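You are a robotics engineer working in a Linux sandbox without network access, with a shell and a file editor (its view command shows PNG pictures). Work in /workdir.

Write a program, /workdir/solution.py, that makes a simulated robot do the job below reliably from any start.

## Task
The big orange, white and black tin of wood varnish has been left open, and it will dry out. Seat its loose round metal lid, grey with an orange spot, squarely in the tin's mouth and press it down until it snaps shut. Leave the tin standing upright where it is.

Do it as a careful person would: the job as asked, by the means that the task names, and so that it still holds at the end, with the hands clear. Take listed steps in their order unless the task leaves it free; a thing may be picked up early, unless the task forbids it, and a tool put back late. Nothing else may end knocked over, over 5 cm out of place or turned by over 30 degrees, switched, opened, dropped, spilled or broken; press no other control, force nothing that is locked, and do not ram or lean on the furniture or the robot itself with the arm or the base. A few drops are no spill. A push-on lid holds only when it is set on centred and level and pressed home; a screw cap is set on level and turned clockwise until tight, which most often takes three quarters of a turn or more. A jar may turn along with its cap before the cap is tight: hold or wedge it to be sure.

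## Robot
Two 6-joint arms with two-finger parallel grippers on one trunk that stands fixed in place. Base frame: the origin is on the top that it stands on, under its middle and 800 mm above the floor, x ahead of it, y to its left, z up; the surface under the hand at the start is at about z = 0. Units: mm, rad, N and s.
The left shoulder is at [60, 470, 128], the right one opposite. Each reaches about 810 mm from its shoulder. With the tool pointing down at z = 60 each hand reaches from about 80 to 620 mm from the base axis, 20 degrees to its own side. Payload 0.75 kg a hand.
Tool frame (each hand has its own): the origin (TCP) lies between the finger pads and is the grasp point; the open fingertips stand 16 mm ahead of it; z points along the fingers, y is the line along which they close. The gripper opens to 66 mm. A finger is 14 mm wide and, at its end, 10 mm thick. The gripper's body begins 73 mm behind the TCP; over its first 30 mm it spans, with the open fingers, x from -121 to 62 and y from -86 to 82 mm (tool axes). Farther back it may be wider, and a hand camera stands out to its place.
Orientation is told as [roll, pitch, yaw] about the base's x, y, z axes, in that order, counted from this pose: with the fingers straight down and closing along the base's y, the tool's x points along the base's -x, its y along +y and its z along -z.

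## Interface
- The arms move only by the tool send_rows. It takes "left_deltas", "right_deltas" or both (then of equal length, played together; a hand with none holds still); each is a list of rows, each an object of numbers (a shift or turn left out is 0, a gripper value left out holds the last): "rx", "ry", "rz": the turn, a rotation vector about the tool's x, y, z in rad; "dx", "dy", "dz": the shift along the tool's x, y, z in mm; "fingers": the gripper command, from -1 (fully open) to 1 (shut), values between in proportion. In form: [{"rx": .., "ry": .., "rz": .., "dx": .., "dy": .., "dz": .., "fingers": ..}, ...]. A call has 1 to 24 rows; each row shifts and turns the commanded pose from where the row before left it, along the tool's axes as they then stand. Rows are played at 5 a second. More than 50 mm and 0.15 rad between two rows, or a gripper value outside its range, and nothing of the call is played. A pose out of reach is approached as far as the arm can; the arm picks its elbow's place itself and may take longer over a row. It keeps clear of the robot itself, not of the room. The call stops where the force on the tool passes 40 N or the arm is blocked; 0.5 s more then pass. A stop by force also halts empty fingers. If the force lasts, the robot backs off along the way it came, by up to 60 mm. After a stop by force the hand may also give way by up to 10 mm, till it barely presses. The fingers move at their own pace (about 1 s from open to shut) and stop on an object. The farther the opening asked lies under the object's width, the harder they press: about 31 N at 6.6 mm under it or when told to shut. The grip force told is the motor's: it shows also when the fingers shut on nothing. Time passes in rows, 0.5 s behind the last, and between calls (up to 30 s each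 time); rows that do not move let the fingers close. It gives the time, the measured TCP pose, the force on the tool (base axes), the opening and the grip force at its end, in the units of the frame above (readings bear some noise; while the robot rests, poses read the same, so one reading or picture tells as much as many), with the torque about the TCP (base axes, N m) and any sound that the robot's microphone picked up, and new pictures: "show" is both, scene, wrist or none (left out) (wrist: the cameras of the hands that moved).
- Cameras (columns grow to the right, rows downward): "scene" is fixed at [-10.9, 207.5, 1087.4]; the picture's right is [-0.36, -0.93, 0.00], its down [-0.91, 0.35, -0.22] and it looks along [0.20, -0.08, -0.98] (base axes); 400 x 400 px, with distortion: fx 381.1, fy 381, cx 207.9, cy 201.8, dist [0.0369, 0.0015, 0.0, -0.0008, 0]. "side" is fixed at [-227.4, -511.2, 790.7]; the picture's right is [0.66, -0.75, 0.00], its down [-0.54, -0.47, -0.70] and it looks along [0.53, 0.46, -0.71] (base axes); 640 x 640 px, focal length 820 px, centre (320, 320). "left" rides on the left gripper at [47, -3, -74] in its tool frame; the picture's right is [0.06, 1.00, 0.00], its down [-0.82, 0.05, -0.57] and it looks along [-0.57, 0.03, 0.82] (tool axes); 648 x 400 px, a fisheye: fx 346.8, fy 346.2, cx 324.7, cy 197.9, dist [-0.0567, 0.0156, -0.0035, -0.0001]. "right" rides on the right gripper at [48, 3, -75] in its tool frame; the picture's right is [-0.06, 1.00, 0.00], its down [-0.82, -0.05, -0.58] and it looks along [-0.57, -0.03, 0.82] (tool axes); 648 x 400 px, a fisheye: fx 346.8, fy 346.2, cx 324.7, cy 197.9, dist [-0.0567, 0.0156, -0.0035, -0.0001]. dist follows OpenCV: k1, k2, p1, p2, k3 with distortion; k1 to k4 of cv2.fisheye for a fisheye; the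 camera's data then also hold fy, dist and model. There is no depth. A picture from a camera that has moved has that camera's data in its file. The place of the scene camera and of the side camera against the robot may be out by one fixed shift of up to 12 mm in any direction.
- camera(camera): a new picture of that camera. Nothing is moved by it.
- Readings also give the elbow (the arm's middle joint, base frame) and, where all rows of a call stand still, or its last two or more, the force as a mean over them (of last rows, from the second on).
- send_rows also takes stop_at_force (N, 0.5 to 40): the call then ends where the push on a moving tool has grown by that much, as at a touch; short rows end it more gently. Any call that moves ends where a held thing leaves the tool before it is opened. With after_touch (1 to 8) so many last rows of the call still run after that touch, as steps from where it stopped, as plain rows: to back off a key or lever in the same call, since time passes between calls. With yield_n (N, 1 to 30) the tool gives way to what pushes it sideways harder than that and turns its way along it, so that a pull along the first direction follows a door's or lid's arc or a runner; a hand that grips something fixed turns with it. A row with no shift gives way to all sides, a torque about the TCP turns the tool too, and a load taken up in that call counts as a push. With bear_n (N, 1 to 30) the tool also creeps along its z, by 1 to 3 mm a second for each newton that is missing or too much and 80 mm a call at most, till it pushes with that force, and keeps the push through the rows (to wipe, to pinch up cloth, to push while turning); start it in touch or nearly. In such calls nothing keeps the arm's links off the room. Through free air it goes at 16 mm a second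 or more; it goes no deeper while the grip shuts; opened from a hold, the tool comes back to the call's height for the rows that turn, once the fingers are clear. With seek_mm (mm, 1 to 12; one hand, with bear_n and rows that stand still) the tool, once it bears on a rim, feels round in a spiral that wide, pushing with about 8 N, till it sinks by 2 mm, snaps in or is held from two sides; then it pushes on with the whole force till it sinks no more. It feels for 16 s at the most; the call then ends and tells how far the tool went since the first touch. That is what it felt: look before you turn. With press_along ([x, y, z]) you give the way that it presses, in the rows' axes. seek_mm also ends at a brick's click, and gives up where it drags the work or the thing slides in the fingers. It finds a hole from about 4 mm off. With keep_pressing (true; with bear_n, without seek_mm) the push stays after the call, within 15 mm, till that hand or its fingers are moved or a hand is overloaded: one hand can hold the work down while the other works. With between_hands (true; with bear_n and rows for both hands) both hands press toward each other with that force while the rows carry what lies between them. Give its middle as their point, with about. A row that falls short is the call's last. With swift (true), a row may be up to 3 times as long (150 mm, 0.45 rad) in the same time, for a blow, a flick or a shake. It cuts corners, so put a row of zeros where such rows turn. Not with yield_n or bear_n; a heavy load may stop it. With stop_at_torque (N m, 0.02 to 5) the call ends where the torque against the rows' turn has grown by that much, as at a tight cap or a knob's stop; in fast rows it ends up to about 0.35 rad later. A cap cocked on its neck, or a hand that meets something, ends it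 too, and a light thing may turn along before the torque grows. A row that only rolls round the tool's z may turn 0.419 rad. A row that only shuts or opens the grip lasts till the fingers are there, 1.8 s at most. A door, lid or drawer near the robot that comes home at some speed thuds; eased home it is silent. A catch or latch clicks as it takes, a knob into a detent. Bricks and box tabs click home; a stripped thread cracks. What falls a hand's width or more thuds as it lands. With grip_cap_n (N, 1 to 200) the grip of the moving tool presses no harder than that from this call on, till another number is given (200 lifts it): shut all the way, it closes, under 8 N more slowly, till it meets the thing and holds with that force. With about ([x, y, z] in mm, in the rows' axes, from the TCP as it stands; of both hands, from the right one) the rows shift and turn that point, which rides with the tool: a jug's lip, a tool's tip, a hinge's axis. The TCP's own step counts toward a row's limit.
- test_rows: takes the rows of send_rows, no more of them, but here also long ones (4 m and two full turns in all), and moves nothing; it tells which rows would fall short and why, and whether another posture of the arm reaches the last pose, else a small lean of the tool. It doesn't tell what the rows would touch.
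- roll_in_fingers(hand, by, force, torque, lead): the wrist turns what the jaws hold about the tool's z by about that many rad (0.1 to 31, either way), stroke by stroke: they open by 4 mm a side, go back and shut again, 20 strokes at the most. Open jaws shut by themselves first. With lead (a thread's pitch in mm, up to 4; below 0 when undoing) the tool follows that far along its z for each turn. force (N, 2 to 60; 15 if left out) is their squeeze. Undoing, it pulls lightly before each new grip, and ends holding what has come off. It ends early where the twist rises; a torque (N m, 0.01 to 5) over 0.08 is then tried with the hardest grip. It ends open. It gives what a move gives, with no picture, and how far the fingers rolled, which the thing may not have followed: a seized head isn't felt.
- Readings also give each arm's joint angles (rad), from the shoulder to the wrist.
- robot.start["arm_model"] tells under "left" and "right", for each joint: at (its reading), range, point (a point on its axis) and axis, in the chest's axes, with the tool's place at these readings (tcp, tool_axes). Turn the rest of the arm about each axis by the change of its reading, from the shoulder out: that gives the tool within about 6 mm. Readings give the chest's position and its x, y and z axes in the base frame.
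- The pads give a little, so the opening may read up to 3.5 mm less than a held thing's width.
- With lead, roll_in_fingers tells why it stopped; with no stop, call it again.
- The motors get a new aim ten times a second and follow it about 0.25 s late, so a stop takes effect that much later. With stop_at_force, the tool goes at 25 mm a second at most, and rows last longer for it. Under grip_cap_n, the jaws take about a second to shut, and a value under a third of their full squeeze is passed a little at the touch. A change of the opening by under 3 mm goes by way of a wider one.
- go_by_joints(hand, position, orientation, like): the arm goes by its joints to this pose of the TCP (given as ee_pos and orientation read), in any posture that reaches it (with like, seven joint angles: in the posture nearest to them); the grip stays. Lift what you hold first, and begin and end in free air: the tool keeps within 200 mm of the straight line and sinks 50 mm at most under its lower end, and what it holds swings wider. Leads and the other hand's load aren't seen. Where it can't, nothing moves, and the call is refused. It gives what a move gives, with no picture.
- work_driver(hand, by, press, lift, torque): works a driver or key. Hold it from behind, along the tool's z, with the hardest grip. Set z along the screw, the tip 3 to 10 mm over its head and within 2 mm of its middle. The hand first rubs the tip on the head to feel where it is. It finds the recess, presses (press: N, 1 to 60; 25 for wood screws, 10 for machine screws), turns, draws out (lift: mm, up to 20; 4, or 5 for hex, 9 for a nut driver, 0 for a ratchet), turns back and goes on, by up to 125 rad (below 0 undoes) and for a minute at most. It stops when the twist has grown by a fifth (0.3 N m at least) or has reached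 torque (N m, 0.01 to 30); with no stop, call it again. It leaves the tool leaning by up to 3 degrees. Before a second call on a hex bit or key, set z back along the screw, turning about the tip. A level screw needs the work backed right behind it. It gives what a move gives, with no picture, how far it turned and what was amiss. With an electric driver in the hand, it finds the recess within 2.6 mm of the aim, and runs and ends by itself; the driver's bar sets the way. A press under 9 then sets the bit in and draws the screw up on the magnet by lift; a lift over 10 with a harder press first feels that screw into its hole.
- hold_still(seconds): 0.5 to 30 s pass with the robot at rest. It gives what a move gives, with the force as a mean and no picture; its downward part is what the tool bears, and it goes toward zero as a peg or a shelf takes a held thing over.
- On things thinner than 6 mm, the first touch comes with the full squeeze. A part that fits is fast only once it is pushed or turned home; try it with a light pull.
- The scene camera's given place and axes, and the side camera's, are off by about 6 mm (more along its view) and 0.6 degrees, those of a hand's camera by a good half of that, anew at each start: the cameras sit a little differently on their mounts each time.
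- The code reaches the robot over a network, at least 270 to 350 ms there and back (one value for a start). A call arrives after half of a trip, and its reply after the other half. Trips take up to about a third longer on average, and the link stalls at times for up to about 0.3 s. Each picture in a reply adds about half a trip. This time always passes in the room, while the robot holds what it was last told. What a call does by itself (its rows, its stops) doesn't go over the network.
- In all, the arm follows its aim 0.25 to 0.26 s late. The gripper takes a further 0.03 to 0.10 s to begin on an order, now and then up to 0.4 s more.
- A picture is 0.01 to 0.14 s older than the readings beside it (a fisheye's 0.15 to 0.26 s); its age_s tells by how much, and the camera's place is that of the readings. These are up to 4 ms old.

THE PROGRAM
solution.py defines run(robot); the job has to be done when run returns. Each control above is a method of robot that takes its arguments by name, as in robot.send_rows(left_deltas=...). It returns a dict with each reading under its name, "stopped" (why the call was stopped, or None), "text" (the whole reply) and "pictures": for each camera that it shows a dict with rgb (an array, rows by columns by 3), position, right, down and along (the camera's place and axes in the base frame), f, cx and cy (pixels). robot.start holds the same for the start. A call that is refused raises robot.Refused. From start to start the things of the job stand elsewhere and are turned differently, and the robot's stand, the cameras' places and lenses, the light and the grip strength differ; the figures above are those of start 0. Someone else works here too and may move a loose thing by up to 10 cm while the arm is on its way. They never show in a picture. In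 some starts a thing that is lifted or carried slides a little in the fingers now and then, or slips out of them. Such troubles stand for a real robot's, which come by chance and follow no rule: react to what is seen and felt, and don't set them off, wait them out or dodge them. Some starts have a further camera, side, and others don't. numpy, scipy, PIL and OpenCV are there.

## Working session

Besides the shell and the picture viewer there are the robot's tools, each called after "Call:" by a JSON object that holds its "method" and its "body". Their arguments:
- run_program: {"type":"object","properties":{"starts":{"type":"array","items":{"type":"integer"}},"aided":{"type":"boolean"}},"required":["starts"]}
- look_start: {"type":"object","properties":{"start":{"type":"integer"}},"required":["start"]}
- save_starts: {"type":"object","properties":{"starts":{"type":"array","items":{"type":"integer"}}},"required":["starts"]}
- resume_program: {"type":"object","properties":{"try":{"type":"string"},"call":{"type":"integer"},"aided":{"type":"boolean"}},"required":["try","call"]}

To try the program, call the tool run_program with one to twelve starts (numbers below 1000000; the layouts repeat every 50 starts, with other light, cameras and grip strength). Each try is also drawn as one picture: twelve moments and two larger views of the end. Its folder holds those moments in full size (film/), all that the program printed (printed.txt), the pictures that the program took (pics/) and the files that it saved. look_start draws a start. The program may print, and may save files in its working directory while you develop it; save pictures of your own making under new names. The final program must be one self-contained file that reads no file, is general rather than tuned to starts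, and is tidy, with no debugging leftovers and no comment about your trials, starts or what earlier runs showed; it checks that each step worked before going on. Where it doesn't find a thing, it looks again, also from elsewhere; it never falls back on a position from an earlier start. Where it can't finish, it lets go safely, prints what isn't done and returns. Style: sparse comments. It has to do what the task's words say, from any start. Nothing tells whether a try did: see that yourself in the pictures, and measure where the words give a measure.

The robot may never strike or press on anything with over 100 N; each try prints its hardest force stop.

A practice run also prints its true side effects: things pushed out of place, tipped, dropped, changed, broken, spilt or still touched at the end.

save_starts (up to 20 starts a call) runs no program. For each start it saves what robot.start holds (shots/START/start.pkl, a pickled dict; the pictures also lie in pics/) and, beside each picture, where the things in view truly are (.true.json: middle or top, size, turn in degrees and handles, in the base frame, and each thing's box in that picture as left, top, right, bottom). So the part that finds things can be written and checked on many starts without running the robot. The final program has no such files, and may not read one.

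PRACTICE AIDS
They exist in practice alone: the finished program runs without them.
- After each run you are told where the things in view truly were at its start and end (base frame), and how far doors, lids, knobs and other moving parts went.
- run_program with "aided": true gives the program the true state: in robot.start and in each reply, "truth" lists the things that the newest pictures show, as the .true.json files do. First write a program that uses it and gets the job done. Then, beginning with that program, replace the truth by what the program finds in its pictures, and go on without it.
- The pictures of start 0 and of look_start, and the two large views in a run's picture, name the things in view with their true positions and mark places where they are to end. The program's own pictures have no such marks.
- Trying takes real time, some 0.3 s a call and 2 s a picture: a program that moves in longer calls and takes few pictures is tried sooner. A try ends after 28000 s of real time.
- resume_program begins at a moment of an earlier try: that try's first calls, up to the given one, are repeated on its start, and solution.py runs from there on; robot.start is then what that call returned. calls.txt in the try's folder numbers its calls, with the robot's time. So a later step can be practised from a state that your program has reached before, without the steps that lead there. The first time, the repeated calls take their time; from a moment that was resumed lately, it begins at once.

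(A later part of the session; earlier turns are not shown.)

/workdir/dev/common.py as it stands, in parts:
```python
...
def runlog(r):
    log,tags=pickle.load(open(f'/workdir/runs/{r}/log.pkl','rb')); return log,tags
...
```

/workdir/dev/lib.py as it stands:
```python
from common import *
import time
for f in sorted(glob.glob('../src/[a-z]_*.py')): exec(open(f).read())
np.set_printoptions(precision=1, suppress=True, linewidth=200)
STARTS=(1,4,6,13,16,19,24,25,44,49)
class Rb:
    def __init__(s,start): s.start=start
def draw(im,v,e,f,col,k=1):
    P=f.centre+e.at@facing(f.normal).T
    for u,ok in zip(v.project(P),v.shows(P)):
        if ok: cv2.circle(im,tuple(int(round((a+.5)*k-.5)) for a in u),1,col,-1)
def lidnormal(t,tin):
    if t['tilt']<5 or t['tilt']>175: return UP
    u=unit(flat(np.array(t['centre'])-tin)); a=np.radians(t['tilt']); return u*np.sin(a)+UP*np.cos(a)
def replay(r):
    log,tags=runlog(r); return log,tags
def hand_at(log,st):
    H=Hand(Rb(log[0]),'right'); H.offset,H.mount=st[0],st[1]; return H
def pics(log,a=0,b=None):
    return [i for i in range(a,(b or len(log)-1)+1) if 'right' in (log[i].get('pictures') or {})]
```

Call:
{"method": "run_program", "body": {"starts": [63,64,70,75,79,93,95,72,94,99,87,60], "aided": true}}

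```text
start 63: the program ran to its end; ended at 215 s after 70 calls; force stops 0; side effects: none; picture: runs/031_start63/film.png
truly, at the start (base frame, mm): wood varnish tin middle [131.0, -101.0, 59.0], turned -42.0 degrees; model table middle [310.0, 325.0, 51.0], turned 172.0 degrees; plywood offcut middle [410.0, 495.0, 5.0], turned -145.0 degrees; plywood offcut middle [385.0, 550.0, 5.0], turned 160.0 degrees; small wooden chair middle [627.0, -531.0, 165.0], turned 174.0 degrees; paint mixing cup middle [260.0, 435.0, 23.0], turned 180.0 degrees; model stool middle [480.0, 290.0, 38.0], turned -168.0 degrees; beeswax block middle [275.0, 540.0, 11.0], turned -85.0 degrees; battery charger middle [520.0, 550.0, 14.0], turned -90.0 degrees; sanding block middle [425.0, 660.0, 15.0], turned -176.0 degrees; turntable plate middle [623.0, -541.0, 72.0], turned to 0.0 degrees (shut 0.0, open 90.0); sponge middle [275.0, 655.0, 16.0]; battery charger plug middle [628.0, 665.0, 78.0], turned -90.0 degrees; battery charger cord middle [574.0, 642.0, 11.0]; charging lead middle [603.0, 310.0, 2.0]; blue art brush middle [430.0, 205.0, 5.0], turned -3.0 degrees
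truly, at the end (base frame, mm): wood varnish tin middle [135.0, -94.0, 59.0], turned -44.0 degrees; model table middle [310.0, 325.0, 51.0], turned 172.0 degrees; paint mixing cup middle [260.0, 435.0, 23.0], turned 180.0 degrees; beeswax block middle [275.0, 540.0, 11.0], turned -85.0 degrees; plywood offcut middle [410.0, 495.0, 5.0], turned -145.0 degrees; plywood offcut middle [385.0, 550.0, 5.0], turned 160.0 degrees; model stool middle [480.0, 290.0, 38.0], turned -168.0 degrees; sponge middle [275.0, 655.0, 16.0]; small wooden chair middle [627.0, -531.0, 165.0], turned 174.0 degrees; rinsing glass middle [265.0, 205.0, 46.0], turned 180.0 degrees; battery charger middle [520.0, 550.0, 14.0], turned -90.0 degrees; sanding block middle [425.0, 660.0, 15.0], turned -176.0 degrees; turntable plate middle [623.0, -541.0, 72.0], turned to 0.0 degrees (shut 0.0, open 90.0); blue art brush middle [430.0, 205.0, 5.0], turned -3.0 degrees; lid middle [135.0, -94.0, 119.0], turned -130.0 degrees; red art brush middle [425.0, 165.0, 5.0], turned 3.0 degrees
truly, parts that move: turntable plate turns from 0 (shut) to 90 (open) degrees: 0 at the start, 0 to 0 on the way, 0 at the end; teach arm fore link turns from 0 (shut) to 100 (open) degrees: 0 at the start, 0 to 0 on the way, 0 at the end; teach arm upper link turns from 0 (shut) to 60 (open) degrees: -0 at the start, -0 to -0 on the way, -0 at the end; teach arm hand turns from 0 (shut) to 110 (open) degrees: 0 at the start, 0 to 0 on the way, 0 at the end; teach arm swivel turns from 0 (shut) to -45 (open) degrees: -0 at the start, -0 to -0 on the way, -0 at the end
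Setback: the close look doesn't show the lid
The lid is shut, and the tin stands where it stood.
take take lay cent pres

start 64: the program ran to its end; ended at 174 s after 59 calls; force stops 0; side effects: none; picture: runs/031_start64/film.png
truly, at the start (base frame, mm): wood varnish tin middle [158.0, -190.0, 59.0], turned -92.0 degrees; model table middle [310.0, 375.0, 51.0], turned 172.0 degrees; model stool middle [480.0, 340.0, 38.0], turned -168.0 degrees; plywood offcut middle [410.0, 545.0, 5.0], turned -145.0 degrees; paint mixing cup middle [260.0, 485.0, 23.0], turned 180.0 degrees; plywood offcut middle [385.0, 600.0, 5.0], turned 160.0 degrees; beeswax block middle [275.0, 590.0, 11.0], turned -85.0 degrees; battery charger middle [520.0, 600.0, 14.0], turned -90.0 degrees; blue art brush middle [430.0, 255.0, 5.0], turned -3.0 degrees; rinsing glass middle [265.0, 255.0, 46.0], turned 180.0 degrees; charging lead middle [603.0, 360.0, 2.0]; sanding block middle [425.0, 710.0, 15.0], turned -176.0 degrees; red art brush middle [425.0, 215.0, 5.0], turned 3.0 degrees; sponge middle [275.0, 705.0, 16.0]; battery charger cord middle [574.0, 692.0, 11.0]; battery charger plug middle [628.0, 715.0, 78.0], turned -90.0 degrees
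truly, at the end (base frame, mm): wood varnish tin middle [161.0, -192.0, 59.0], turned -93.0 degrees; model table middle [310.0, 375.0, 51.0], turned 172.0 degrees; paint mixing cup middle [260.0, 485.0, 23.0], turned 180.0 degrees; model stool middle [480.0, 340.0, 38.0], turned -168.0 degrees; beeswax block middle [275.0, 590.0, 11.0], turned -85.0 degrees; plywood offcut middle [410.0, 545.0, 5.0], turned -145.0 degrees; rinsing glass middle [265.0, 255.0, 46.0], turned 180.0 degrees; lid middle [161.0, -192.0, 119.0], turned 163.0 degrees; small wooden chair middle [627.0, -481.0, 165.0], turned 174.0 degrees; plywood offcut middle [385.0, 600.0, 5.0], turned 160.0 degrees; blue art brush middle [430.0, 255.0, 5.0], turned -3.0 degrees; turntable plate middle [623.0, -491.0, 72.0], turned to 0.0 degrees (shut 0.0, open 90.0); sponge middle [275.0, 705.0, 16.0]; battery charger middle [520.0, 600.0, 14.0], turned -90.0 degrees; lid of the green paint middle [270.0, 145.0, 45.0], turned 180.0 degrees; lid of the blue paint middle [350.0, 145.0, 45.0], turned 180.0 degrees
truly, parts that move: turntable plate turns from 0 (shut) to 90 (open) degrees: 0 at the start, 0 to 0 on the way, 0 at the end; teach arm fore link turns from 0 (shut) to 100 (open) degrees: 0 at the start, 0 to 0 on the way, 0 at the end; teach arm upper link turns from 0 (shut) to 60 (open) degrees: -0 at the start, -0 to -0 on the way, -0 at the end; teach arm hand turns from 0 (shut) to 110 (open) degrees: 0 at the start, 0 to 0 on the way, 0 at the end
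The lid is shut, and the tin stands where it stood.
take lay cent pres

start 70: the program ran to its end; ended at 176 s after 58 calls; force stops 0; side effects: none; picture: runs/031_start70/film.png
truly, at the start (base frame, mm): wood varnish tin middle [141.0, -183.0, 59.0], turned 177.0 degrees; model table middle [310.0, 375.0, 51.0], turned 172.0 degrees; model stool middle [480.0, 340.0, 38.0], turned -168.0 degrees; plywood offcut middle [410.0, 545.0, 5.0], turned -145.0 degrees; paint mixing cup middle [260.0, 485.0, 23.0], turned 180.0 degrees; plywood offcut middle [385.0, 600.0, 5.0], turned 160.0 degrees; beeswax block middle [275.0, 590.0, 11.0], turned -85.0 degrees; battery charger middle [520.0, 600.0, 14.0], turned -90.0 degrees; blue art brush middle [430.0, 255.0, 5.0], turned -3.0 degrees; rinsing glass middle [265.0, 255.0, 46.0], turned 180.0 degrees; sanding block middle [425.0, 710.0, 15.0], turned -176.0 degrees; charging lead middle [603.0, 360.0, 2.0]; small wooden chair middle [627.0, -481.0, 165.0], turned 174.0 degrees; lid middle [188.0, -118.0, 45.0], turned 163.0 degrees; sponge middle [275.0, 705.0, 16.0]; red art brush middle [425.0, 215.0, 5.0], turned 3.0 degrees
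truly, at the end (base frame, mm): wood varnish tin middle [136.0, -179.0, 59.0], turned 177.0 degrees; model table middle [310.0, 375.0, 51.0], turned 172.0 degrees; paint mixing cup middle [260.0, 485.0, 23.0], turned 180.0 degrees; model stool middle [480.0, 340.0, 38.0], turned -168.0 degrees; beeswax block middle [275.0, 590.0, 11.0], turned -85.0 degrees; plywood offcut middle [410.0, 545.0, 5.0], turned -145.0 degrees; rinsing glass middle [265.0, 255.0, 46.0], turned 180.0 degrees; plywood offcut middle [385.0, 600.0, 5.0], turned 160.0 degrees; small wooden chair middle [627.0, -481.0, 165.0], turned 174.0 degrees; lid middle [136.0, -179.0, 119.0], turned -159.0 degrees; blue art brush middle [430.0, 255.0, 5.0], turned -3.0 degrees; sponge middle [275.0, 705.0, 16.0]; turntable plate middle [623.0, -491.0, 72.0], turned to 0.0 degrees (shut 0.0, open 90.0); battery charger middle [520.0, 600.0, 14.0], turned -90.0 degrees; lid of the green paint middle [270.0, 145.0, 45.0], turned 180.0 degrees; lid of the blue paint middle [350.0, 145.0, 45.0], turned 180.0 degrees
truly, parts that move: turntable plate turns from 0 (shut) to 90 (open) degrees: 0 at the start, 0 to 0 on the way, 0 at the end; teach arm fore link turns from 0 (shut) to 100 (open) degrees: 0 at the start, 0 to 0 on the way, 0 at the end; teach arm upper link turns from 0 (shut) to 60 (open) degrees: -0 at the start, -0 to -0 on the way, -0 at the end; teach arm hand turns from 0 (shut) to 110 (open) degrees: 0 at the start, 0 to 0 on the way, 0 at the end
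The lid is shut, and the tin stands where it stood.
take lay cent pres

start 75: the program ran to its end; ended at 178 s after 57 calls; force stops 0; side effects: none; picture: runs/031_start75/film.png
truly, at the start (base frame, mm): wood varnish tin middle [115.0, -180.0, 59.0], turned -105.0 degrees; lid of the green paint middle [270.0, 45.0, 45.0], turned 180.0 degrees; lid of the blue paint middle [350.0, 45.0, 45.0], turned 180.0 degrees; pot of green paint middle [270.0, 45.0, 24.0], turned 180.0 degrees; pot of blue paint middle [350.0, 45.0, 24.0], turned 180.0 degrees; lid of the red paint middle [430.0, 45.0, 45.0], turned 180.0 degrees; rinsing glass middle [265.0, 155.0, 46.0], turned 180.0 degrees; pot of red paint middle [430.0, 45.0, 24.0], turned 180.0 degrees; lid middle [176.0, -167.0, 51.0], turned 127.0 degrees; red art brush middle [425.0, 115.0, 5.0], turned 3.0 degrees; stirring stick middle [480.0, -5.0, 2.0], turned -4.0 degrees; red elbow wire middle [557.0, -152.0, 147.0]; model table middle [310.0, 275.0, 51.0], turned 172.0 degrees; blue art brush middle [430.0, 155.0, 5.0], turned -3.0 degrees; teach arm upper link middle [563.0, -142.0, 127.0], turned to -0.0 degrees (shut 0.0, open 60.0); teach arm fore link middle [554.0, -168.0, 90.0], turned to 0.0 degrees (shut 0.0, open 100.0)
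truly, at the end (base frame, mm): wood varnish tin middle [117.0, -183.0, 59.0], turned -105.0 degrees; model table middle [310.0, 275.0, 51.0], turned 172.0 degrees; paint mixing cup middle [260.0, 385.0, 23.0], turned 180.0 degrees; beeswax block middle [275.0, 490.0, 11.0], turned -85.0 degrees; plywood offcut middle [385.0, 500.0, 5.0], turned 160.0 degrees; plywood offcut middle [410.0, 445.0, 5.0], turned -145.0 degrees; sponge middle [275.0, 605.0, 16.0]; sanding block middle [425.0, 610.0, 15.0], turned -176.0 degrees; small wooden chair middle [627.0, -581.0, 165.0], turned 174.0 degrees; battery charger middle [520.0, 500.0, 14.0], turned -90.0 degrees; model stool middle [480.0, 240.0, 38.0], turned -168.0 degrees; lid middle [117.0, -183.0, 119.0], turned -133.0 degrees; rinsing glass middle [265.0, 155.0, 46.0], turned 180.0 degrees; turntable plate middle [623.0, -591.0, 72.0], turned to 0.0 degrees (shut 0.0, open 90.0); red elbow wire middle [557.0, -152.0, 147.0]; battery charger cord middle [574.0, 592.0, 11.0]
truly, parts that move: teach arm upper link turns from 0 (shut) to 60 (open) degrees: -0 at the start, -0 to -0 on the way, -0 at the end; teach arm fore link turns from 0 (shut) to 100 (open) degrees: 0 at the start, 0 to 0 on the way, 0 at the end; turntable plate turns from 0 (shut) to 90 (open) degrees: 0 at the start, 0 to 0 on the way, 0 at the end; teach arm hand turns from 0 (shut) to 110 (open) degrees: 0 at the start, 0 to 0 on the way, 0 at the end
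The lid is shut, and the tin stands where it stood.
take lay cent pres

start 79: the program ran to its end; ended at 222 s after 80 calls; force stops 0; side effects: none; picture: runs/031_start79/film.png
truly, at the start (base frame, mm): wood varnish tin middle [200.0, -12.0, 59.0], turned -23.0 degrees; lid of the blue paint middle [350.0, 145.0, 45.0], turned 180.0 degrees; lid of the red paint middle [430.0, 145.0, 45.0], turned 180.0 degrees; lid of the green paint middle [270.0, 145.0, 45.0], turned 180.0 degrees; pot of blue paint middle [350.0, 145.0, 24.0], turned 180.0 degrees; pot of red paint middle [430.0, 145.0, 24.0], turned 180.0 degrees; pot of green paint middle [270.0, 145.0, 24.0], turned 180.0 degrees; red elbow wire middle [557.0, -52.0, 147.0]; green elbow wire middle [557.0, -51.0, 142.0]; teach arm upper link middle [563.0, -42.0, 127.0], turned to -0.0 degrees (shut 0.0, open 60.0); stirring stick middle [480.0, 95.0, 2.0], turned -4.0 degrees; lid middle [207.0, -86.0, 48.0], turned -175.0 degrees; teach arm fore link middle [554.0, -68.0, 90.0], turned to 0.0 degrees (shut 0.0, open 100.0); red art brush middle [425.0, 215.0, 5.0], turned 3.0 degrees; red wrist wire middle [540.0, -56.0, 48.0]; teach arm swivel middle [587.0, -17.0, 85.0], turned to -0.0 degrees (shut 0.0, open -45.0)
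truly, at the end (base frame, mm): wood varnish tin middle [197.0, -16.0, 59.0], turned -24.0 degrees; model table middle [310.0, 375.0, 51.0], turned 172.0 degrees; paint mixing cup middle [260.0, 485.0, 23.0], turned 180.0 degrees; beeswax block middle [275.0, 590.0, 11.0], turned -85.0 degrees; model stool middle [480.0, 340.0, 38.0], turned -168.0 degrees; plywood offcut middle [410.0, 545.0, 5.0], turned -145.0 degrees; rinsing glass middle [265.0, 255.0, 46.0], turned 180.0 degrees; plywood offcut middle [385.0, 600.0, 5.0], turned 160.0 degrees; small wooden chair middle [627.0, -481.0, 165.0], turned 174.0 degrees; blue art brush middle [430.0, 255.0, 5.0], turned -3.0 degrees; turntable plate middle [623.0, -491.0, 72.0], turned to 0.0 degrees (shut 0.0, open 90.0); battery charger middle [520.0, 600.0, 14.0], turned -90.0 degrees; sanding block middle [425.0, 710.0, 15.0], turned -176.0 degrees; lid of the green paint middle [270.0, 145.0, 45.0], turned 180.0 degrees; lid of the blue paint middle [350.0, 145.0, 45.0], turned 180.0 degrees; red art brush middle [425.0, 215.0, 5.0], turned 3.0 degrees
truly, parts that move: teach arm upper link turns from 0 (shut) to 60 (open) degrees: -0 at the start, -0 to -0 on the way, -0 at the end; teach arm fore link turns from 0 (shut) to 100 (open) degrees: 0 at the start, 0 to 0 on the way, 0 at the end; teach arm swivel turns from 0 (shut) to -45 (open) degrees: -0 at the start, -0 to -0 on the way, -0 at the end; turntable plate turns from 0 (shut) to 90 (open) degrees: 0 at the start, 0 to 0 on the way, 0 at the end; teach arm hand turns from 0 (shut) to 110 (open) degrees: 0 at the start, 0 to 0 on the way, 0 at the end
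The lid is shut, and the tin stands where it stood.
take lay cent pres put_

start 93: the program ran to its end; ended at 193 s after 68 calls; force stops 0; side effects: none; picture: runs/031_start93/film.png
truly, at the start (base frame, mm): wood varnish tin middle [153.0, -29.0, 59.0], turned -147.0 degrees; lid middle [202.0, -66.0, 51.0], turned -139.0 degrees; lid of the green paint middle [270.0, 145.0, 45.0], turned 180.0 degrees; lid of the blue paint middle [350.0, 145.0, 45.0], turned 180.0 degrees; pot of green paint middle [270.0, 145.0, 24.0], turned 180.0 degrees; pot of blue paint middle [350.0, 145.0, 24.0], turned 180.0 degrees; lid of the red paint middle [430.0, 145.0, 45.0], turned 180.0 degrees; red elbow wire middle [557.0, -52.0, 147.0]; pot of red paint middle [430.0, 145.0, 24.0], turned 180.0 degrees; teach arm upper link middle [563.0, -42.0, 127.0], turned to -0.0 degrees (shut 0.0, open 60.0); teach arm fore link middle [554.0, -68.0, 90.0], turned to 0.0 degrees (shut 0.0, open 100.0); stirring stick middle [480.0, 95.0, 2.0], turned -4.0 degrees; rinsing glass middle [265.0, 255.0, 46.0], turned 180.0 degrees; teach arm hand middle [549.0, -51.0, 38.0], turned to 0.0 degrees (shut 0.0, open 110.0); teach arm swivel middle [587.0, -17.0, 85.0], turned to -0.0 degrees (shut 0.0, open -45.0); red art brush middle [425.0, 215.0, 5.0], turned 3.0 degrees
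truly, at the end (base frame, mm): wood varnish tin middle [153.0, -28.0, 59.0], turned -148.0 degrees; model table middle [310.0, 375.0, 51.0], turned 172.0 degrees; paint mixing cup middle [260.0, 485.0, 23.0], turned 180.0 degrees; model stool middle [480.0, 340.0, 38.0], turned -168.0 degrees; rinsing glass middle [265.0, 255.0, 46.0], turned 180.0 degrees; plywood offcut middle [385.0, 600.0, 5.0], turned 160.0 degrees; small wooden chair middle [627.0, -481.0, 165.0], turned 174.0 degrees; blue art brush middle [430.0, 255.0, 5.0], turned -3.0 degrees; battery charger middle [520.0, 600.0, 14.0], turned -90.0 degrees; turntable plate middle [623.0, -491.0, 72.0], turned to 0.0 degrees (shut 0.0, open 90.0); lid of the green paint middle [270.0, 145.0, 45.0], turned 180.0 degrees; sanding block middle [425.0, 710.0, 15.0], turned -176.0 degrees; lid of the blue paint middle [350.0, 145.0, 45.0], turned 180.0 degrees; red art brush middle [425.0, 215.0, 5.0], turned 3.0 degrees; lid of the red paint middle [430.0, 145.0, 45.0], turned 180.0 degrees; pot of green paint middle [270.0, 145.0, 24.0], turned 180.0 degrees
truly, parts that move: teach arm upper link turns from 0 (shut) to 60 (open) degrees: -0 at the start, -0 to -0 on the way, -0 at the end; teach arm fore link turns from 0 (shut) to 100 (open) degrees: 0 at the start, 0 to 0 on the way, 0 at the end; teach arm hand turns from 0 (shut) to 110 (open) degrees: 0 at the start, 0 to 0 on the way, 0 at the end; teach arm swivel turns from 0 (shut) to -45 (open) degrees: -0 at the start, -0 to -0 on the way, -0 at the end; turntable plate turns from 0 (shut) to 90 (open) degrees: 0 at the start, 0 to 0 on the way, 0 at the end
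The lid is shut, and the tin stands where it stood.
take lay cent pres put_

start 95: the program ran to its end; ended at 169 s after 60 calls; force stops 0; side effects: none; picture: runs/031_start95/film.png
truly, at the start (base frame, mm): wood varnish tin middle [117.0, -78.0, 59.0], turned 98.0 degrees; model table middle [310.0, 375.0, 51.0], turned 172.0 degrees; plywood offcut middle [410.0, 545.0, 5.0], turned -145.0 degrees; model stool middle [480.0, 340.0, 38.0], turned -168.0 degrees; paint mixing cup middle [260.0, 485.0, 23.0], turned 180.0 degrees; plywood offcut middle [385.0, 600.0, 5.0], turned 160.0 degrees; beeswax block middle [275.0, 590.0, 11.0], turned -85.0 degrees; battery charger middle [520.0, 600.0, 14.0], turned -90.0 degrees; blue art brush middle [430.0, 255.0, 5.0], turned -3.0 degrees; rinsing glass middle [265.0, 255.0, 46.0], turned 180.0 degrees; sanding block middle [425.0, 710.0, 15.0], turned -176.0 degrees; charging lead middle [603.0, 360.0, 2.0]; sponge middle [275.0, 705.0, 16.0]; red art brush middle [425.0, 215.0, 5.0], turned 3.0 degrees; battery charger cord middle [574.0, 692.0, 11.0]; battery charger plug middle [628.0, 715.0, 78.0], turned -90.0 degrees
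truly, at the end (base frame, mm): wood varnish tin middle [113.0, -72.0, 59.0], turned 96.0 degrees; model table middle [310.0, 375.0, 51.0], turned 172.0 degrees; paint mixing cup middle [260.0, 485.0, 23.0], turned 180.0 degrees; model stool middle [480.0, 340.0, 38.0], turned -168.0 degrees; beeswax block middle [275.0, 590.0, 11.0], turned -85.0 degrees; plywood offcut middle [410.0, 545.0, 5.0], turned -145.0 degrees; rinsing glass middle [265.0, 255.0, 46.0], turned 180.0 degrees; small wooden chair middle [627.0, -481.0, 165.0], turned 174.0 degrees; plywood offcut middle [385.0, 600.0, 5.0], turned 160.0 degrees; blue art brush middle [430.0, 255.0, 5.0], turned -3.0 degrees; turntable plate middle [623.0, -491.0, 72.0], turned to 0.0 degrees (shut 0.0, open 90.0); sponge middle [275.0, 705.0, 16.0]; battery charger middle [520.0, 600.0, 14.0], turned -90.0 degrees; lid of the green paint middle [270.0, 145.0, 45.0], turned 180.0 degrees; lid of the blue paint middle [350.0, 145.0, 45.0], turned 180.0 degrees; red art brush middle [425.0, 215.0, 5.0], turned 3.0 degrees
truly, parts that move: turntable plate turns from 0 (shut) to 90 (open) degrees: 0 at the start, 0 to 0 on the way, 0 at the end; teach arm fore link turns from 0 (shut) to 100 (open) degrees: 0 at the start, 0 to 0 on the way, 0 at the end; teach arm upper link turns from 0 (shut) to 60 (open) degrees: -0 at the start, -0 to -0 on the way, -0 at the end; teach arm hand turns from 0 (shut) to 110 (open) degrees: 0 at the start, 0 to 0 on the way, 0 at the end
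The lid is shut, and the tin stands where it stood.
take lay cent pres

start 72: the program ran to its end; ended at 81 s after 30 calls; force stops 0; side effects: none; picture: runs/031_start72/film.png
truly, at the start (base frame, mm): wood varnish tin middle [178.0, -172.0, 59.0], turned -93.0 degrees; model table middle [310.0, 325.0, 51.0], turned 172.0 degrees; plywood offcut middle [410.0, 495.0, 5.0], turned -145.0 degrees; plywood offcut middle [385.0, 550.0, 5.0], turned 160.0 degrees; small wooden chair middle [627.0, -531.0, 165.0], turned 174.0 degrees; paint mixing cup middle [260.0, 435.0, 23.0], turned 180.0 degrees; model stool middle [480.0, 290.0, 38.0], turned -168.0 degrees; beeswax block middle [275.0, 540.0, 11.0], turned -85.0 degrees; battery charger middle [520.0, 550.0, 14.0], turned -90.0 degrees; sanding block middle [425.0, 660.0, 15.0], turned -176.0 degrees; turntable plate middle [623.0, -541.0, 72.0], turned to 0.0 degrees (shut 0.0, open 90.0); sponge middle [275.0, 655.0, 16.0]; lid middle [200.0, -155.0, 119.0], turned 180.0 degrees; battery charger plug middle [628.0, 665.0, 78.0], turned -90.0 degrees; battery charger cord middle [574.0, 642.0, 11.0]; charging lead middle [603.0, 310.0, 2.0]
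truly, at the end (base frame, mm): wood varnish tin middle [177.0, -173.0, 59.0], turned -92.0 degrees; model table middle [310.0, 325.0, 51.0], turned 172.0 degrees; paint mixing cup middle [260.0, 435.0, 23.0], turned 180.0 degrees; beeswax block middle [275.0, 540.0, 11.0], turned -85.0 degrees; plywood offcut middle [410.0, 495.0, 5.0], turned -145.0 degrees; plywood offcut middle [385.0, 550.0, 5.0], turned 160.0 degrees; model stool middle [480.0, 290.0, 38.0], turned -168.0 degrees; lid middle [177.0, -173.0, 119.0], turned -179.0 degrees; sponge middle [275.0, 655.0, 16.0]; small wooden chair middle [627.0, -531.0, 165.0], turned 174.0 degrees; rinsing glass middle [265.0, 205.0, 46.0], turned 180.0 degrees; battery charger middle [520.0, 550.0, 14.0], turned -90.0 degrees; sanding block middle [425.0, 660.0, 15.0], turned -176.0 degrees; turntable plate middle [623.0, -541.0, 72.0], turned to 0.0 degrees (shut 0.0, open 90.0); blue art brush middle [430.0, 205.0, 5.0], turned -3.0 degrees; red art brush middle [425.0, 165.0, 5.0], turned 3.0 degrees
truly, parts that move: turntable plate turns from 0 (shut) to 90 (open) degrees: 0 at the start, 0 to 0 on the way, 0 at the end; teach arm fore link turns from 0 (shut) to 100 (open) degrees: 0 at the start, 0 to 0 on the way, 0 at the end; teach arm upper link turns from 0 (shut) to 60 (open) degrees: -0 at the start, -0 to -0 on the way, -0 at the end; teach arm hand turns from 0 (shut) to 110 (open) degrees: 0 at the start, 0 to 0 on the way, 0 at the end; teach arm swivel turns from 0 (shut) to -45 (open) degrees: -0 at the start, -0 to -0 on the way, -0 at the end
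The lid is shut, and the tin stands where it stood.
cent pres

start 94: the program ran to its end; ended at 103 s after 40 calls; force stops 0; side effects: none; picture: runs/031_start94/film.png
truly, at the start (base frame, mm): wood varnish tin middle [198.0, -147.0, 59.0], turned -131.0 degrees; plywood offcut middle [410.0, 495.0, 5.0], turned -145.0 degrees; model table middle [310.0, 325.0, 51.0], turned 172.0 degrees; plywood offcut middle [385.0, 550.0, 5.0], turned 160.0 degrees; paint mixing cup middle [260.0, 435.0, 23.0], turned 180.0 degrees; beeswax block middle [275.0, 540.0, 11.0], turned -85.0 degrees; battery charger middle [520.0, 550.0, 14.0], turned -90.0 degrees; model stool middle [480.0, 290.0, 38.0], turned -168.0 degrees; sanding block middle [425.0, 660.0, 15.0], turned -176.0 degrees; sponge middle [275.0, 655.0, 16.0]; lid middle [200.0, -155.0, 119.0], turned 180.0 degrees; charging lead middle [603.0, 310.0, 2.0]; blue art brush middle [430.0, 205.0, 5.0], turned -3.0 degrees; rinsing glass middle [265.0, 205.0, 46.0], turned 180.0 degrees; red art brush middle [425.0, 165.0, 5.0], turned 3.0 degrees; small wooden chair middle [627.0, -531.0, 165.0], turned 174.0 degrees
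truly, at the end (base frame, mm): wood varnish tin middle [196.0, -150.0, 59.0], turned -132.0 degrees; model table middle [310.0, 325.0, 51.0], turned 172.0 degrees; paint mixing cup middle [260.0, 435.0, 23.0], turned 180.0 degrees; beeswax block middle [275.0, 540.0, 11.0], turned -85.0 degrees; plywood offcut middle [410.0, 495.0, 5.0], turned -145.0 degrees; plywood offcut middle [385.0, 550.0, 5.0], turned 160.0 degrees; model stool middle [480.0, 290.0, 38.0], turned -168.0 degrees; small wooden chair middle [627.0, -531.0, 165.0], turned 174.0 degrees; sponge middle [275.0, 655.0, 16.0]; lid middle [196.0, -150.0, 119.0], turned 178.0 degrees; rinsing glass middle [265.0, 205.0, 46.0], turned 180.0 degrees; battery charger middle [520.0, 550.0, 14.0], turned -90.0 degrees; sanding block middle [425.0, 660.0, 15.0], turned -176.0 degrees; turntable plate middle [623.0, -541.0, 72.0], turned to 0.0 degrees (shut 0.0, open 90.0); blue art brush middle [430.0, 205.0, 5.0], turned -3.0 degrees; red art brush middle [425.0, 165.0, 5.0], turned 3.0 degrees
truly, parts that move: teach arm fore link turns from 0 (shut) to 100 (open) degrees: 0 at the start, 0 to 0 on the way, 0 at the end; teach arm upper link turns from 0 (shut) to 60 (open) degrees: -0 at the start, -0 to -0 on the way, -0 at the end; turntable plate turns from 0 (shut) to 90 (open) degrees: 0 at the start, 0 to 0 on the way, 0 at the end; teach arm hand turns from 0 (shut) to 110 (open) degrees: 0 at the start, 0 to 0 on the way, 0 at the end; teach arm swivel turns from 0 (shut) to -45 (open) degrees: -0 at the start, -0 to -0 on the way, -0 at the end
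The lid is shut, and the tin stands where it stood.
cent pres put_

start 99: the program ran to its end; ended at 105 s after 36 calls; force stops 0; side effects: none; picture: runs/031_start99/film.png
truly, at the start (base frame, mm): wood varnish tin middle [159.0, -73.0, 59.0], turned -170.0 degrees; lid middle [200.0, -55.0, 119.0], turned 180.0 degrees; lid of the green paint middle [270.0, 195.0, 45.0], turned 180.0 degrees; lid of the blue paint middle [350.0, 195.0, 45.0], turned 180.0 degrees; pot of green paint middle [270.0, 195.0, 24.0], turned 180.0 degrees; red elbow wire middle [557.0, -2.0, 147.0]; pot of blue paint middle [350.0, 195.0, 24.0], turned 180.0 degrees; teach arm upper link middle [563.0, 8.0, 127.0], turned to -0.0 degrees (shut 0.0, open 60.0); lid of the red paint middle [430.0, 195.0, 45.0], turned 180.0 degrees; teach arm fore link middle [554.0, -17.0, 90.0], turned to 0.0 degrees (shut 0.0, open 100.0); pot of red paint middle [430.0, 195.0, 24.0], turned 180.0 degrees; teach arm hand middle [549.0, -1.0, 38.0], turned to 0.0 degrees (shut 0.0, open 110.0); stirring stick middle [480.0, 145.0, 2.0], turned -4.0 degrees; teach arm swivel middle [587.0, 33.0, 85.0], turned to -0.0 degrees (shut 0.0, open -45.0); rinsing glass middle [265.0, 305.0, 46.0], turned 180.0 degrees; yellow signal wire middle [619.0, -8.0, 68.0]
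truly, at the end (base frame, mm): wood varnish tin middle [152.0, -75.0, 59.0], turned -174.0 degrees; model table middle [310.0, 425.0, 51.0], turned 172.0 degrees; paint mixing cup middle [260.0, 535.0, 23.0], turned -180.0 degrees; model stool middle [480.0, 390.0, 38.0], turned -168.0 degrees; rinsing glass middle [265.0, 305.0, 46.0], turned 180.0 degrees; plywood offcut middle [410.0, 595.0, 5.0], turned -145.0 degrees; small wooden chair middle [627.0, -431.0, 165.0], turned 174.0 degrees; blue art brush middle [430.0, 305.0, 5.0], turned -3.0 degrees; lid of the green paint middle [270.0, 195.0, 45.0], turned 180.0 degrees; lid of the blue paint middle [350.0, 195.0, 45.0], turned 180.0 degrees; red art brush middle [425.0, 265.0, 5.0], turned 3.0 degrees; lid of the red paint middle [430.0, 195.0, 45.0], turned 180.0 degrees; pot of green paint middle [270.0, 195.0, 24.0], turned 180.0 degrees; pot of blue paint middle [350.0, 195.0, 24.0], turned 180.0 degrees; turntable plate middle [624.0, -441.0, 72.0], turned to 0.0 degrees (shut 0.0, open 90.0); pot of red paint middle [430.0, 195.0, 24.0], turned 180.0 degrees
truly, parts that move: teach arm upper link turns from 0 (shut) to 60 (open) degrees: -0 at the start, -0 to -0 on the way, -0 at the end; teach arm fore link turns from 0 (shut) to 100 (open) degrees: 0 at the start, 0 to 0 on the way, 0 at the end; teach arm hand turns from 0 (shut) to 110 (open) degrees: 0 at the start, 0 to 0 on the way, 0 at the end; teach arm swivel turns from 0 (shut) to -45 (open) degrees: -0 at the start, -0 to -0 on the way, -0 at the end; turntable plate turns from 0 (shut) to 90 (open) degrees: 0 at the start, 0 to 0 on the way, 0 at the end
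The lid is shut, and the tin stands where it stood.
cent pres

start 87: the program ran to its end; ended at 216 s after 84 calls; force stops 0; side effects: none; picture: runs/031_start87/film.png
truly, at the start (base frame, mm): wood varnish tin middle [143.0, -37.0, 59.0], turned -175.0 degrees; lid of the blue paint middle [350.0, 195.0, 45.0], turned 180.0 degrees; lid of the green paint middle [270.0, 195.0, 45.0], turned 180.0 degrees; lid of the red paint middle [430.0, 195.0, 45.0], turned 180.0 degrees; pot of blue paint middle [350.0, 195.0, 24.0], turned 180.0 degrees; red elbow wire middle [557.0, -2.0, 147.0]; green elbow wire middle [557.0, 0.0, 142.0]; pot of green paint middle [270.0, 195.0, 24.0], turned 180.0 degrees; teach arm upper link middle [563.0, 8.0, 127.0], turned to -0.0 degrees (shut 0.0, open 60.0); pot of red paint middle [430.0, 195.0, 24.0], turned 180.0 degrees; teach arm fore link middle [554.0, -17.0, 90.0], turned to 0.0 degrees (shut 0.0, open 100.0); stirring stick middle [480.0, 145.0, 2.0], turned -4.0 degrees; lid middle [288.0, -70.0, 2.0], turned -28.0 degrees; teach arm swivel middle [587.0, 33.0, 85.0], turned to -0.0 degrees (shut 0.0, open -45.0); teach arm hand middle [549.0, -1.0, 38.0], turned to 0.0 degrees (shut 0.0, open 110.0); red art brush middle [425.0, 265.0, 5.0], turned 3.0 degrees
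truly, at the end (base frame, mm): wood varnish tin middle [146.0, -40.0, 59.0], turned -176.0 degrees; model table middle [310.0, 425.0, 51.0], turned 172.0 degrees; paint mixing cup middle [260.0, 535.0, 23.0], turned -180.0 degrees; model stool middle [480.0, 390.0, 38.0], turned -168.0 degrees; rinsing glass middle [265.0, 305.0, 46.0], turned 180.0 degrees; plywood offcut middle [410.0, 595.0, 5.0], turned -145.0 degrees; beeswax block middle [275.0, 640.0, 11.0], turned -85.0 degrees; small wooden chair middle [627.0, -431.0, 165.0], turned 174.0 degrees; blue art brush middle [430.0, 305.0, 5.0], turned -3.0 degrees; plywood offcut middle [385.0, 650.0, 5.0], turned 160.0 degrees; lid of the green paint middle [270.0, 195.0, 45.0], turned 180.0 degrees; lid of the blue paint middle [350.0, 195.0, 45.0], turned 180.0 degrees; red art brush middle [425.0, 265.0, 5.0], turned 3.0 degrees; lid of the red paint middle [430.0, 195.0, 45.0], turned 180.0 degrees; pot of green paint middle [270.0, 195.0, 24.0], turned 180.0 degrees; pot of blue paint middle [350.0, 195.0, 24.0], turned 180.0 degrees
truly, parts that move: teach arm upper link turns from 0 (shut) to 60 (open) degrees: -0 at the start, -0 to -0 on the way, -0 at the end; teach arm fore link turns from 0 (shut) to 100 (open) degrees: 0 at the start, 0 to 0 on the way, 0 at the end; teach arm swivel turns from 0 (shut) to -45 (open) degrees: -0 at the start, -0 to -0 on the way, -0 at the end; teach arm hand turns from 0 (shut) to 110 (open) degrees: 0 at the start, 0 to 0 on the way, 0 at the end
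The lid is shut, and the tin stands where it stood.
drag rais lay cent pres put_

start 60: the program ran to its end; ended at 231 s after 83 calls; force stops 0; side effects: none; picture: runs/031_start60/film.png
truly, at the start (base frame, mm): wood varnish tin middle [133.0, -34.0, 59.0], turned -5.0 degrees; lid of the green paint middle [270.0, 95.0, 45.0], turned 180.0 degrees; lid of the blue paint middle [350.0, 95.0, 45.0], turned 180.0 degrees; pot of green paint middle [270.0, 95.0, 24.0], turned 180.0 degrees; pot of blue paint middle [350.0, 95.0, 24.0], turned 180.0 degrees; lid of the red paint middle [430.0, 95.0, 45.0], turned 180.0 degrees; pot of red paint middle [430.0, 95.0, 24.0], turned 180.0 degrees; rinsing glass middle [265.0, 205.0, 46.0], turned 180.0 degrees; lid middle [200.0, -155.0, 2.0], turned 180.0 degrees; stirring stick middle [480.0, 45.0, 2.0], turned -4.0 degrees; teach arm upper link middle [563.0, -92.0, 127.0], turned to -0.0 degrees (shut 0.0, open 60.0); red art brush middle [425.0, 165.0, 5.0], turned 3.0 degrees; teach arm fore link middle [554.0, -118.0, 90.0], turned to 0.0 degrees (shut 0.0, open 100.0); teach arm hand middle [549.0, -101.0, 38.0], turned to 0.0 degrees (shut 0.0, open 110.0); teach arm swivel middle [587.0, -67.0, 85.0], turned to -0.0 degrees (shut 0.0, open -45.0); blue art brush middle [430.0, 205.0, 5.0], turned -3.0 degrees
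truly, at the end (base frame, mm): wood varnish tin middle [133.0, -36.0, 59.0], turned -5.0 degrees; model table middle [310.0, 325.0, 51.0], turned 172.0 degrees; paint mixing cup middle [260.0, 435.0, 23.0], turned 180.0 degrees; beeswax block middle [275.0, 540.0, 11.0], turned -85.0 degrees; plywood offcut middle [385.0, 550.0, 5.0], turned 160.0 degrees; model stool middle [480.0, 290.0, 38.0], turned -168.0 degrees; sponge middle [275.0, 655.0, 16.0]; small wooden chair middle [627.0, -531.0, 165.0], turned 174.0 degrees; battery charger middle [520.0, 550.0, 14.0], turned -90.0 degrees; sanding block middle [425.0, 660.0, 15.0], turned -176.0 degrees; rinsing glass middle [265.0, 205.0, 46.0], turned 180.0 degrees; turntable plate middle [623.0, -541.0, 72.0], turned to 0.0 degrees (shut 0.0, open 90.0); blue art brush middle [430.0, 205.0, 5.0], turned -3.0 degrees; red art brush middle [425.0, 165.0, 5.0], turned 3.0 degrees; lid of the green paint middle [270.0, 95.0, 45.0], turned 180.0 degrees; lid of the blue paint middle [350.0, 95.0, 45.0], turned 180.0 degrees
truly, parts that move: teach arm upper link turns from 0 (shut) to 60 (open) degrees: -0 at the start, -0 to -0 on the way, -0 at the end; teach arm fore link turns from 0 (shut) to 100 (open) degrees: 0 at the start, 0 to 0 on the way, 0 at the end; teach arm hand turns from 0 (shut) to 110 (open) degrees: 0 at the start, 0 to 0 on the way, 0 at the end; teach arm swivel turns from 0 (shut) to -45 (open) degrees: -0 at the start, -0 to -0 on the way, -0 at the end; turntable plate turns from 0 (shut) to 90 (open) degrees: 0 at the start, 0 to 0 on the way, 0 at the end
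The lid is shut, and the tin stands where it stood.
drag rais lay cent pres put_
```

```bash
cd /workdir/dev; python3 cs.py 031; for r in 63 94 79 93; do echo == $r; cat ../runs/031_start$r/stages.txt; done
```

```text
031 60 r      x.u -1.0 z 108.4 dz +7.6 off0 26 after 0.0 end 0.0 tin  6 Fz -4
031 63 r      x.u -1.0 z 108.1 dz +10.4 off0 30 after 1.0 end 0.0 tin  7 Fz -3
031 64 r      x.u -1.0 z 109.7 dz +10.0 off0 28 after 1.0 end 0.0 tin  4 Fz -2
031 70 r      x.u -1.0 z 111.2 dz +11.4 off0 25 after 1.0 end 0.0 tin  6 Fz -8
031 72 r SNAP x.u +1.0 z 108.6 dz +7.1 off0 28 after 0.0 end 0.0 tin  1 Fz -0
031 75 r      x.u -1.0 z 109.7 dz +7.9 off0 31 after 0.0 end 0.0 tin  4 Fz -1
031 79 r      x.u -1.0 z 106.4 dz +5.4 off0 28 after 1.0 end 0.0 tin  7 Fz -4
031 87 r SNAP x.u -1.0 z 104.4 dz +4.9 off0 25 after 1.0 end 1.0 tin  9 Fz -4
031 93 r      x.u -1.0 z 105.4 dz +7.7 off0 24 after 1.4 end 0.0 tin  8 Fz -3
031 94 r      x.u -1.0 z 108.7 dz +5.9 off0  8 after 1.0 end 0.0 tin  6 Fz -4
031 95 r      x.u -1.0 z 106.1 dz +10.9 off0 43 after 1.0 end 0.0 tin  6 Fz -3
031 99 r      x.u -1.0 z 107.1 dz +10.1 off0 45 after 1.4 end 0.0 tin  7 Fz +1
== 63
prepare 7 off [-0.  -0.1 -0.3 -6.8 -0.2 -1.9]
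survey 13 F [ 33.5 -52.8  48.1] t77 home [-1.2  0.1] | [ 38. -54.  50.] t76
look_close 15 
take_leaning 15 open 24.3
survey 26 F [ 33.8 -53.   49.1] t76 home [-0.7  1.2] | [ 38. -54.  50.] t76
look_close 28 fix [0. 0. 0.] 0.83
take_leaning 33 open 2.7
lay 42 
survey 45 F [ -8.6 -28.5 120. ] t0 home [1.8 0.8] | [ -6. -29. 119.] t0
look_close 46 fix [ 1.2 -1.3  1.8] 0.92
centre 51 
survey 53 F [ -0.1   0.  120. ] t0 home [3.5 5.7] | [  0.  -1. 119.] t0
look_close 54 fix [-0.1  0.2  2.1] 0.92
HEARD 60 snap
press 67 
survey 69 F [ -0.2   0.2 120. ] t0 home [4.2 6.8] | [  0.   0. 119.] t0
== 94
prepare 7 off [ 0.   0.2 -1.6  0.5  1.2  0.4]
survey 8 F [  1.5  -7.9 120. ] t0 home [-1.3  1.1] | [  2.  -8. 119.] t0
look_close 10 fix [ 4.9 -2.7  2.8] 0.92
centre 15 
survey 17 F [  0.3  -0.3 120. ] t0 home [2.8 8.3] | [  1.   0. 119.] t0
look_close 18 fix [ 0.8 -1.2  2.5] 0.92
HEARD 24 snap
press 29 
survey 31 F [ -0.4  -0.  120. ] t0 home [1.9 9.9] | [  0.   0. 119.] t0
look_close 32 fix [ 1.  -1.5  3.2] 0.92
put_back 37 
survey 39 F [ -0.5  -0.1 120. ] t0 home [-0.7  0.4] | [  0.   0. 119.] t0
== 79
prepare 7 off [-0.  -0.4 -0.7  2.   1.   0.2]
survey 15 F [  7.8 -72.6  49.7] t68 home [-0.5  1.1] | [  7. -74.  48.] t66
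look_close 16 fix [ 3.7 -2.3 -0.2] 0.81
take_leaning 21 open 2.7
lay 40 
survey 43 F [ -2.5 -27.2 120. ] t1 home [1.5 0.1] | [ -2. -28. 119.] t0
look_close 45 fix [ 1.3 -1.7  0.2] 0.92
centre 50 
survey 52 F [ -0.4  -0.2 120. ] t0 home [4.3 7. ] | [  0.  -1. 119.] t0
look_close 53 fix [ 0.  -0.8  0.7] 0.92
HEARD 61 snap
press 68 
survey 70 F [ -0.4   0.2 120. ] t0 home [4.5 7.5] | [  0.   0. 119.] t0
look_close 71 fix [ 0.  -0.7  0.1] 0.92
put_back 76 
survey 78 F [ -0.3   0.5 120. ] t0 home [-0.9 -3.9] | [  0.   0. 119.] t0
== 93
prepare 7 off [ 0.  -0.3 -0.5  0.  -0.1 -2.1]
survey 14 F [ 48.  -34.4  52.9] t83 home [-1.5 -0.4] | [ 49. -37.  51.] t83
look_close 16 fix [ 6.6 -3.9 -0. ] 0.84
take_leaning 21 open 2.2
lay 30 
survey 33 F [  1.9 -24.3 120. ] t0 home [-0.  -0.9] | [  3. -24. 119.] t0
look_close 34 fix [ 2.7  0.4 -1.1] 0.92
centre 39 
survey 41 F [ -0.8  -0.4 120. ] t0 home [0.9 9.1] | [ -1.  -1. 119.] t0
look_close 42 fix [-0.3 -0.1 -1.1] 0.92
HEARD 48 snap
press 56 
survey 58 F [ -0.3   0.1 120. ] t0 home [0.6 9.7] | [  0.   0. 119.] t0
look_close 59 fix [ 1.8 -1.2 -1.1] 0.90
put_back 64 
survey 66 F [ -0.4   0.3 120. ] t0 home [0.5 1.5] | [  0.   0. 119.] t0
```

```bash
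cd /workdir/dev; cat lib.py; cat > mv.py <<'E'
from lib import *
import sys
# mv.py: jumps of things between frames, before the first touch and for bystanders
for r in sorted(sum([glob.glob('../runs/%s*'%a) for a in sys.argv[1:]],[])):
    r=r.split('/')[-1]
    try: log,tags=runlog(r)
    except Exception: continue
    first=min([t[2] for t in tags if t[0]=='look_close'] or [len(log)])
    seen={}; out=[]
    for i,rep in enumerate(log):
        names=[t['name'] for t in rep.get('truth') or []]
        for t in rep.get('truth') or []:
            n=t['name']
            if names.count(n)>1 or 'centre' not in t or n=='plywood offcut': continue
            c=np.array(t['centre'])
            if n in seen and np.linalg.norm(c-seen[n])>6 and (i<=first or n not in('lid','wood varnish tin')): out.append('%s@%d %s'%(n,i,c-seen[n]))
            seen[n]=c
    if out: print(r,out[:4])
E
python3 mv.py 02 03 2>&1 | tail -30
```

```text
from common import *
import time
for f in sorted(glob.glob('../src/[a-z]_*.py')): exec(open(f).read())
np.set_printoptions(precision=1, suppress=True, linewidth=200)
STARTS=(1,4,6,13,16,19,24,25,44,49)
class Rb:
    def __init__(s,start): s.start=start
def draw(im,v,e,f,col,k=1):
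    P=f.centre+e.at@facing(f.normal).T
    for u,ok in zip(v.project(P),v.shows(P)):
        if ok: cv2.circle(im,tuple(int(round((a+.5)*k-.5)) for a in u),1,col,-1)
def lidnormal(t,tin):
    if t['tilt']<5 or t['tilt']>175: return UP
    u=unit(flat(np.array(t['centre'])-tin)); a=np.radians(t['tilt']); return u*np.sin(a)+UP*np.cos(a)
def replay(r):
    log,tags=runlog(r); return log,tags
def hand_at(log,st):
    H=Hand(Rb(log[0]),'right'); H.offset,H.mount=st[0],st[1]; return H
def pics(log,a=0,b=None):
    return [i for i in range(a,(b or len(log)-1)+1) if 'right' in (log[i].get('pictures') or {})]
029_start147 ['rinsing glass@6 [2. 6. 0.]']
```

```bash
cd /workdir/dev; cat > mv2.py <<'E'
from lib import *
import sys
n_runs=0
for r in sorted(sum([glob.glob('../runs/%s*'%a) for a in sys.argv[1:]],[])):
    r=r.split('/')[-1]
    try: log,tags=runlog(r)
    except Exception: continue
    n_runs+=1
    seen={}; out=[]
    def stage(i):
        s=[t[0] for t in tags if t[1]<=i<=t[2] and t[0]!='look_close']; return s[0] if s else '-'
    for i,rep in enumerate(log):
        for t in rep.get('truth') or []:
            n=t['name']
            if n not in('lid','wood varnish tin'): continue
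            c=np.array(t['centre'])
            if n in seen:
                j,c0=seen[n]; d=np.linalg.norm(c-c0)
                st={stage(k) for k in range(j+1,i+1)}
                if d>6 and (st<={'survey','prepare','-'} or (n!='lid' and d>22)): out.append('%s@%d-%d %s %s'%(n[:4],j,i,st,c-c0))
            seen[n]=i,c
    if out: print(r,out[:4])
print(n_runs)
E
python3 mv2.py 02 03 2>&1 | tail -30; cat ../runs/029_start147/stages.txt | head -5
```

```text
027_start110 ["wood@84-85 {'put_back'} [  3. -26.   0.]"]
027_start121 ["lid@38-39 {'-'} [ 19. -12.  32.]", "lid@39-40 {'-'} [ 20. -11.  33.]", "lid@40-41 {'-'} [ 21. -11.  34.]", "lid@41-42 {'-'} [ 21. -11.  35.]"]
027_start139 ["lid@63-64 {'-'} [ 22. -10.  35.]", "lid@64-65 {'-'} [20. -6. 25.]", "lid@65-66 {'-'} [22. -9. 36.]", "lid@66-67 {'-'} [22. -8. 34.]"]
028_start116 ["wood@73-74 {'put_back'} [25. -8.  0.]"]
028_start127 ["wood@65-66 {'put_back'} [  6. -28.   0.]"]
028_start128 ["wood@59-60 {'put_back'} [ 24. -13.   0.]"]
029_start111 ["wood@180-181 {'put_back'} [ 17. -39.   0.]", "wood@188-189 {'put_back'} [ 21. -40.   0.]", "wood@196-197 {'put_back'} [ 17. -40.   0.]"]
029_start132 ["wood@87-88 {'put_back'} [  8. -24.   0.]"]
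029_start134 ["wood@91-92 {'put_back'} [ -6. -25.   0.]"]
029_start138 ["wood@104-105 {'put_back'} [ 19. -20.   0.]"]
029_start142 ["wood@89-90 {'put_back'} [ 23. -14.   0.]"]
029_start147 ["wood@78-79 {'put_back'} [ 21. -24.   0.]"]
030_start111 ["wood@85-86 {'put_back'} [  0. -25.   0.]"]
030_start146 ["wood@99-100 {'put_back'} [ 22. -20.   0.]"]
030_start148 ["wood@87-88 {'put_back'} [ -1. -28.   0.]"]
030_start159 ["wood@134-135 {'put_back'} [-16. -34.   0.]"]
030_start161 ["wood@84-85 {'put_back'} [ -1. -26.   0.]"]
030_start187 ["lid@36-37 {'-'} [ 2.  2. 11.]"]
031_start60 ["wood@77-78 {'put_back'} [ 11. -26.   0.]"]
031_start87 ["wood@78-79 {'put_back'} [22. -9.  0.]"]
80
prepare 9 off [-0.  -0.1 -0.3 -0.7 -0.6  2.5]
survey 10 F [  93.7 -134.8    3. ] t0 home [ 1.3 -0.9] | [  95. -135.    2.] t0
look_close 11 fix [-0.9  1.8 -1.8] 0.95
drag 20 
survey 23 F [ 69.  -92.2   3. ] t0 home [1.2 0. ] | [ 70. -92.   2.] t0
```

```bash
cd /workdir/dev; cat > x3.py <<'E'
from lib import *
log,tags=runlog('029_start147')
for i,rep in enumerate(log):
    g=[t for t in rep.get('truth') or [] if t['name']=='rinsing glass']
    if g and (i<14 or i%20==0): print(i,rep.get('time_s'),g[0]['centre'],g[0].get('size'),g[0].get('tilt'),rep.get('right_ee_pos'),rep.get('left_ee_pos'), rep.get('left_ft_force'))
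E
python3 x3.py; head -20 ../runs/029_start147/calls.txt | cut -c1-150; cat ../runs/029_start147/printed.txt
```

```text
0 0.0 [265.0, 55.0, 46.0] [80.0, 78.0, 92.0] 0 [276.5, -373.1, 327.9] [290.1, -0.6, 226.8] [0.2, 0.0, -0.5]
6 18.0 [267.0, 61.0, 46.0] [80.0, 78.0, 92.0] 0 [138.5, -168.2, 271.6] [309.0, 451.2, 307.4] [4.4, 0.9, 0.8]
7 23.6 [267.0, 61.0, 46.0] [80.0, 78.0, 92.0] 0 [170.3, -265.6, 227.3] [308.7, 451.1, 307.8] [4.0, 0.9, 1.0]
8 28.4 [267.0, 61.0, 46.0] [80.0, 78.0, 92.0] 0 [228.5, -210.8, 220.3] [308.5, 451.1, 308.3] [3.9, -0.7, 1.5]
9 32.1 [267.0, 61.0, 46.0] [80.0, 78.0, 92.0] 0 [179.9, -122.7, 195.8] [308.3, 451.1, 308.5] [4.4, 0.1, 1.1]
10 41.2 [267.0, 61.0, 46.0] [80.0, 78.0, 92.0] 0 [177.5, -227.0, 222.6] [308.2, 451.2, 309.0] [3.3, 0.4, 1.7]
20 61.8 [267.0, 61.0, 46.0] [80.0, 78.0, 92.0] 0 [173.1, -269.2, 48.2] [307.7, 451.5, 309.5] [2.3, -0.3, 0.6]
40 111.0 [267.0, 61.0, 46.0] [80.0, 78.0, 92.0] 0 [169.0, -243.4, 110.3] [307.3, 451.6, 310.1] [0.2, 0.1, 0.3]
60 161.5 [267.0, 61.0, 46.0] [80.0, 78.0, 92.0] 0 [126.4, -197.4, 122.8] [307.2, 451.6, 310.3] [1.5, 0.3, 0.5]
80 207.0 [267.0, 61.0, 46.0] [80.0, 78.0, 92.0] 0 [71.1, -133.0, 119.3] [307.2, 451.6, 310.3] [0.6, 0.0, -0.2]
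1 5.7 s send_rows
2 7.5 s send_rows
3 8.8 s send_rows
4 10.8 s send_rows
5 11.2 s camera
6 18.0 s send_rows
7 23.6 s send_rows
8 28.4 s send_rows
9 32.1 s send_rows
10 41.2 s send_rows
11 48.0 s send_rows
12 51.2 s send_rows
13 52.2 s send_rows
14 53.3 s send_rows
15 54.4 s send_rows
16 55.5 s send_rows
17 56.5 s send_rows
18 57.6 s send_rows
19 60.1 s send_rows
20 61.8 s send_rows
The lid is shut, and the tin stands where it stood.
drag rais lay cent pres put_
```

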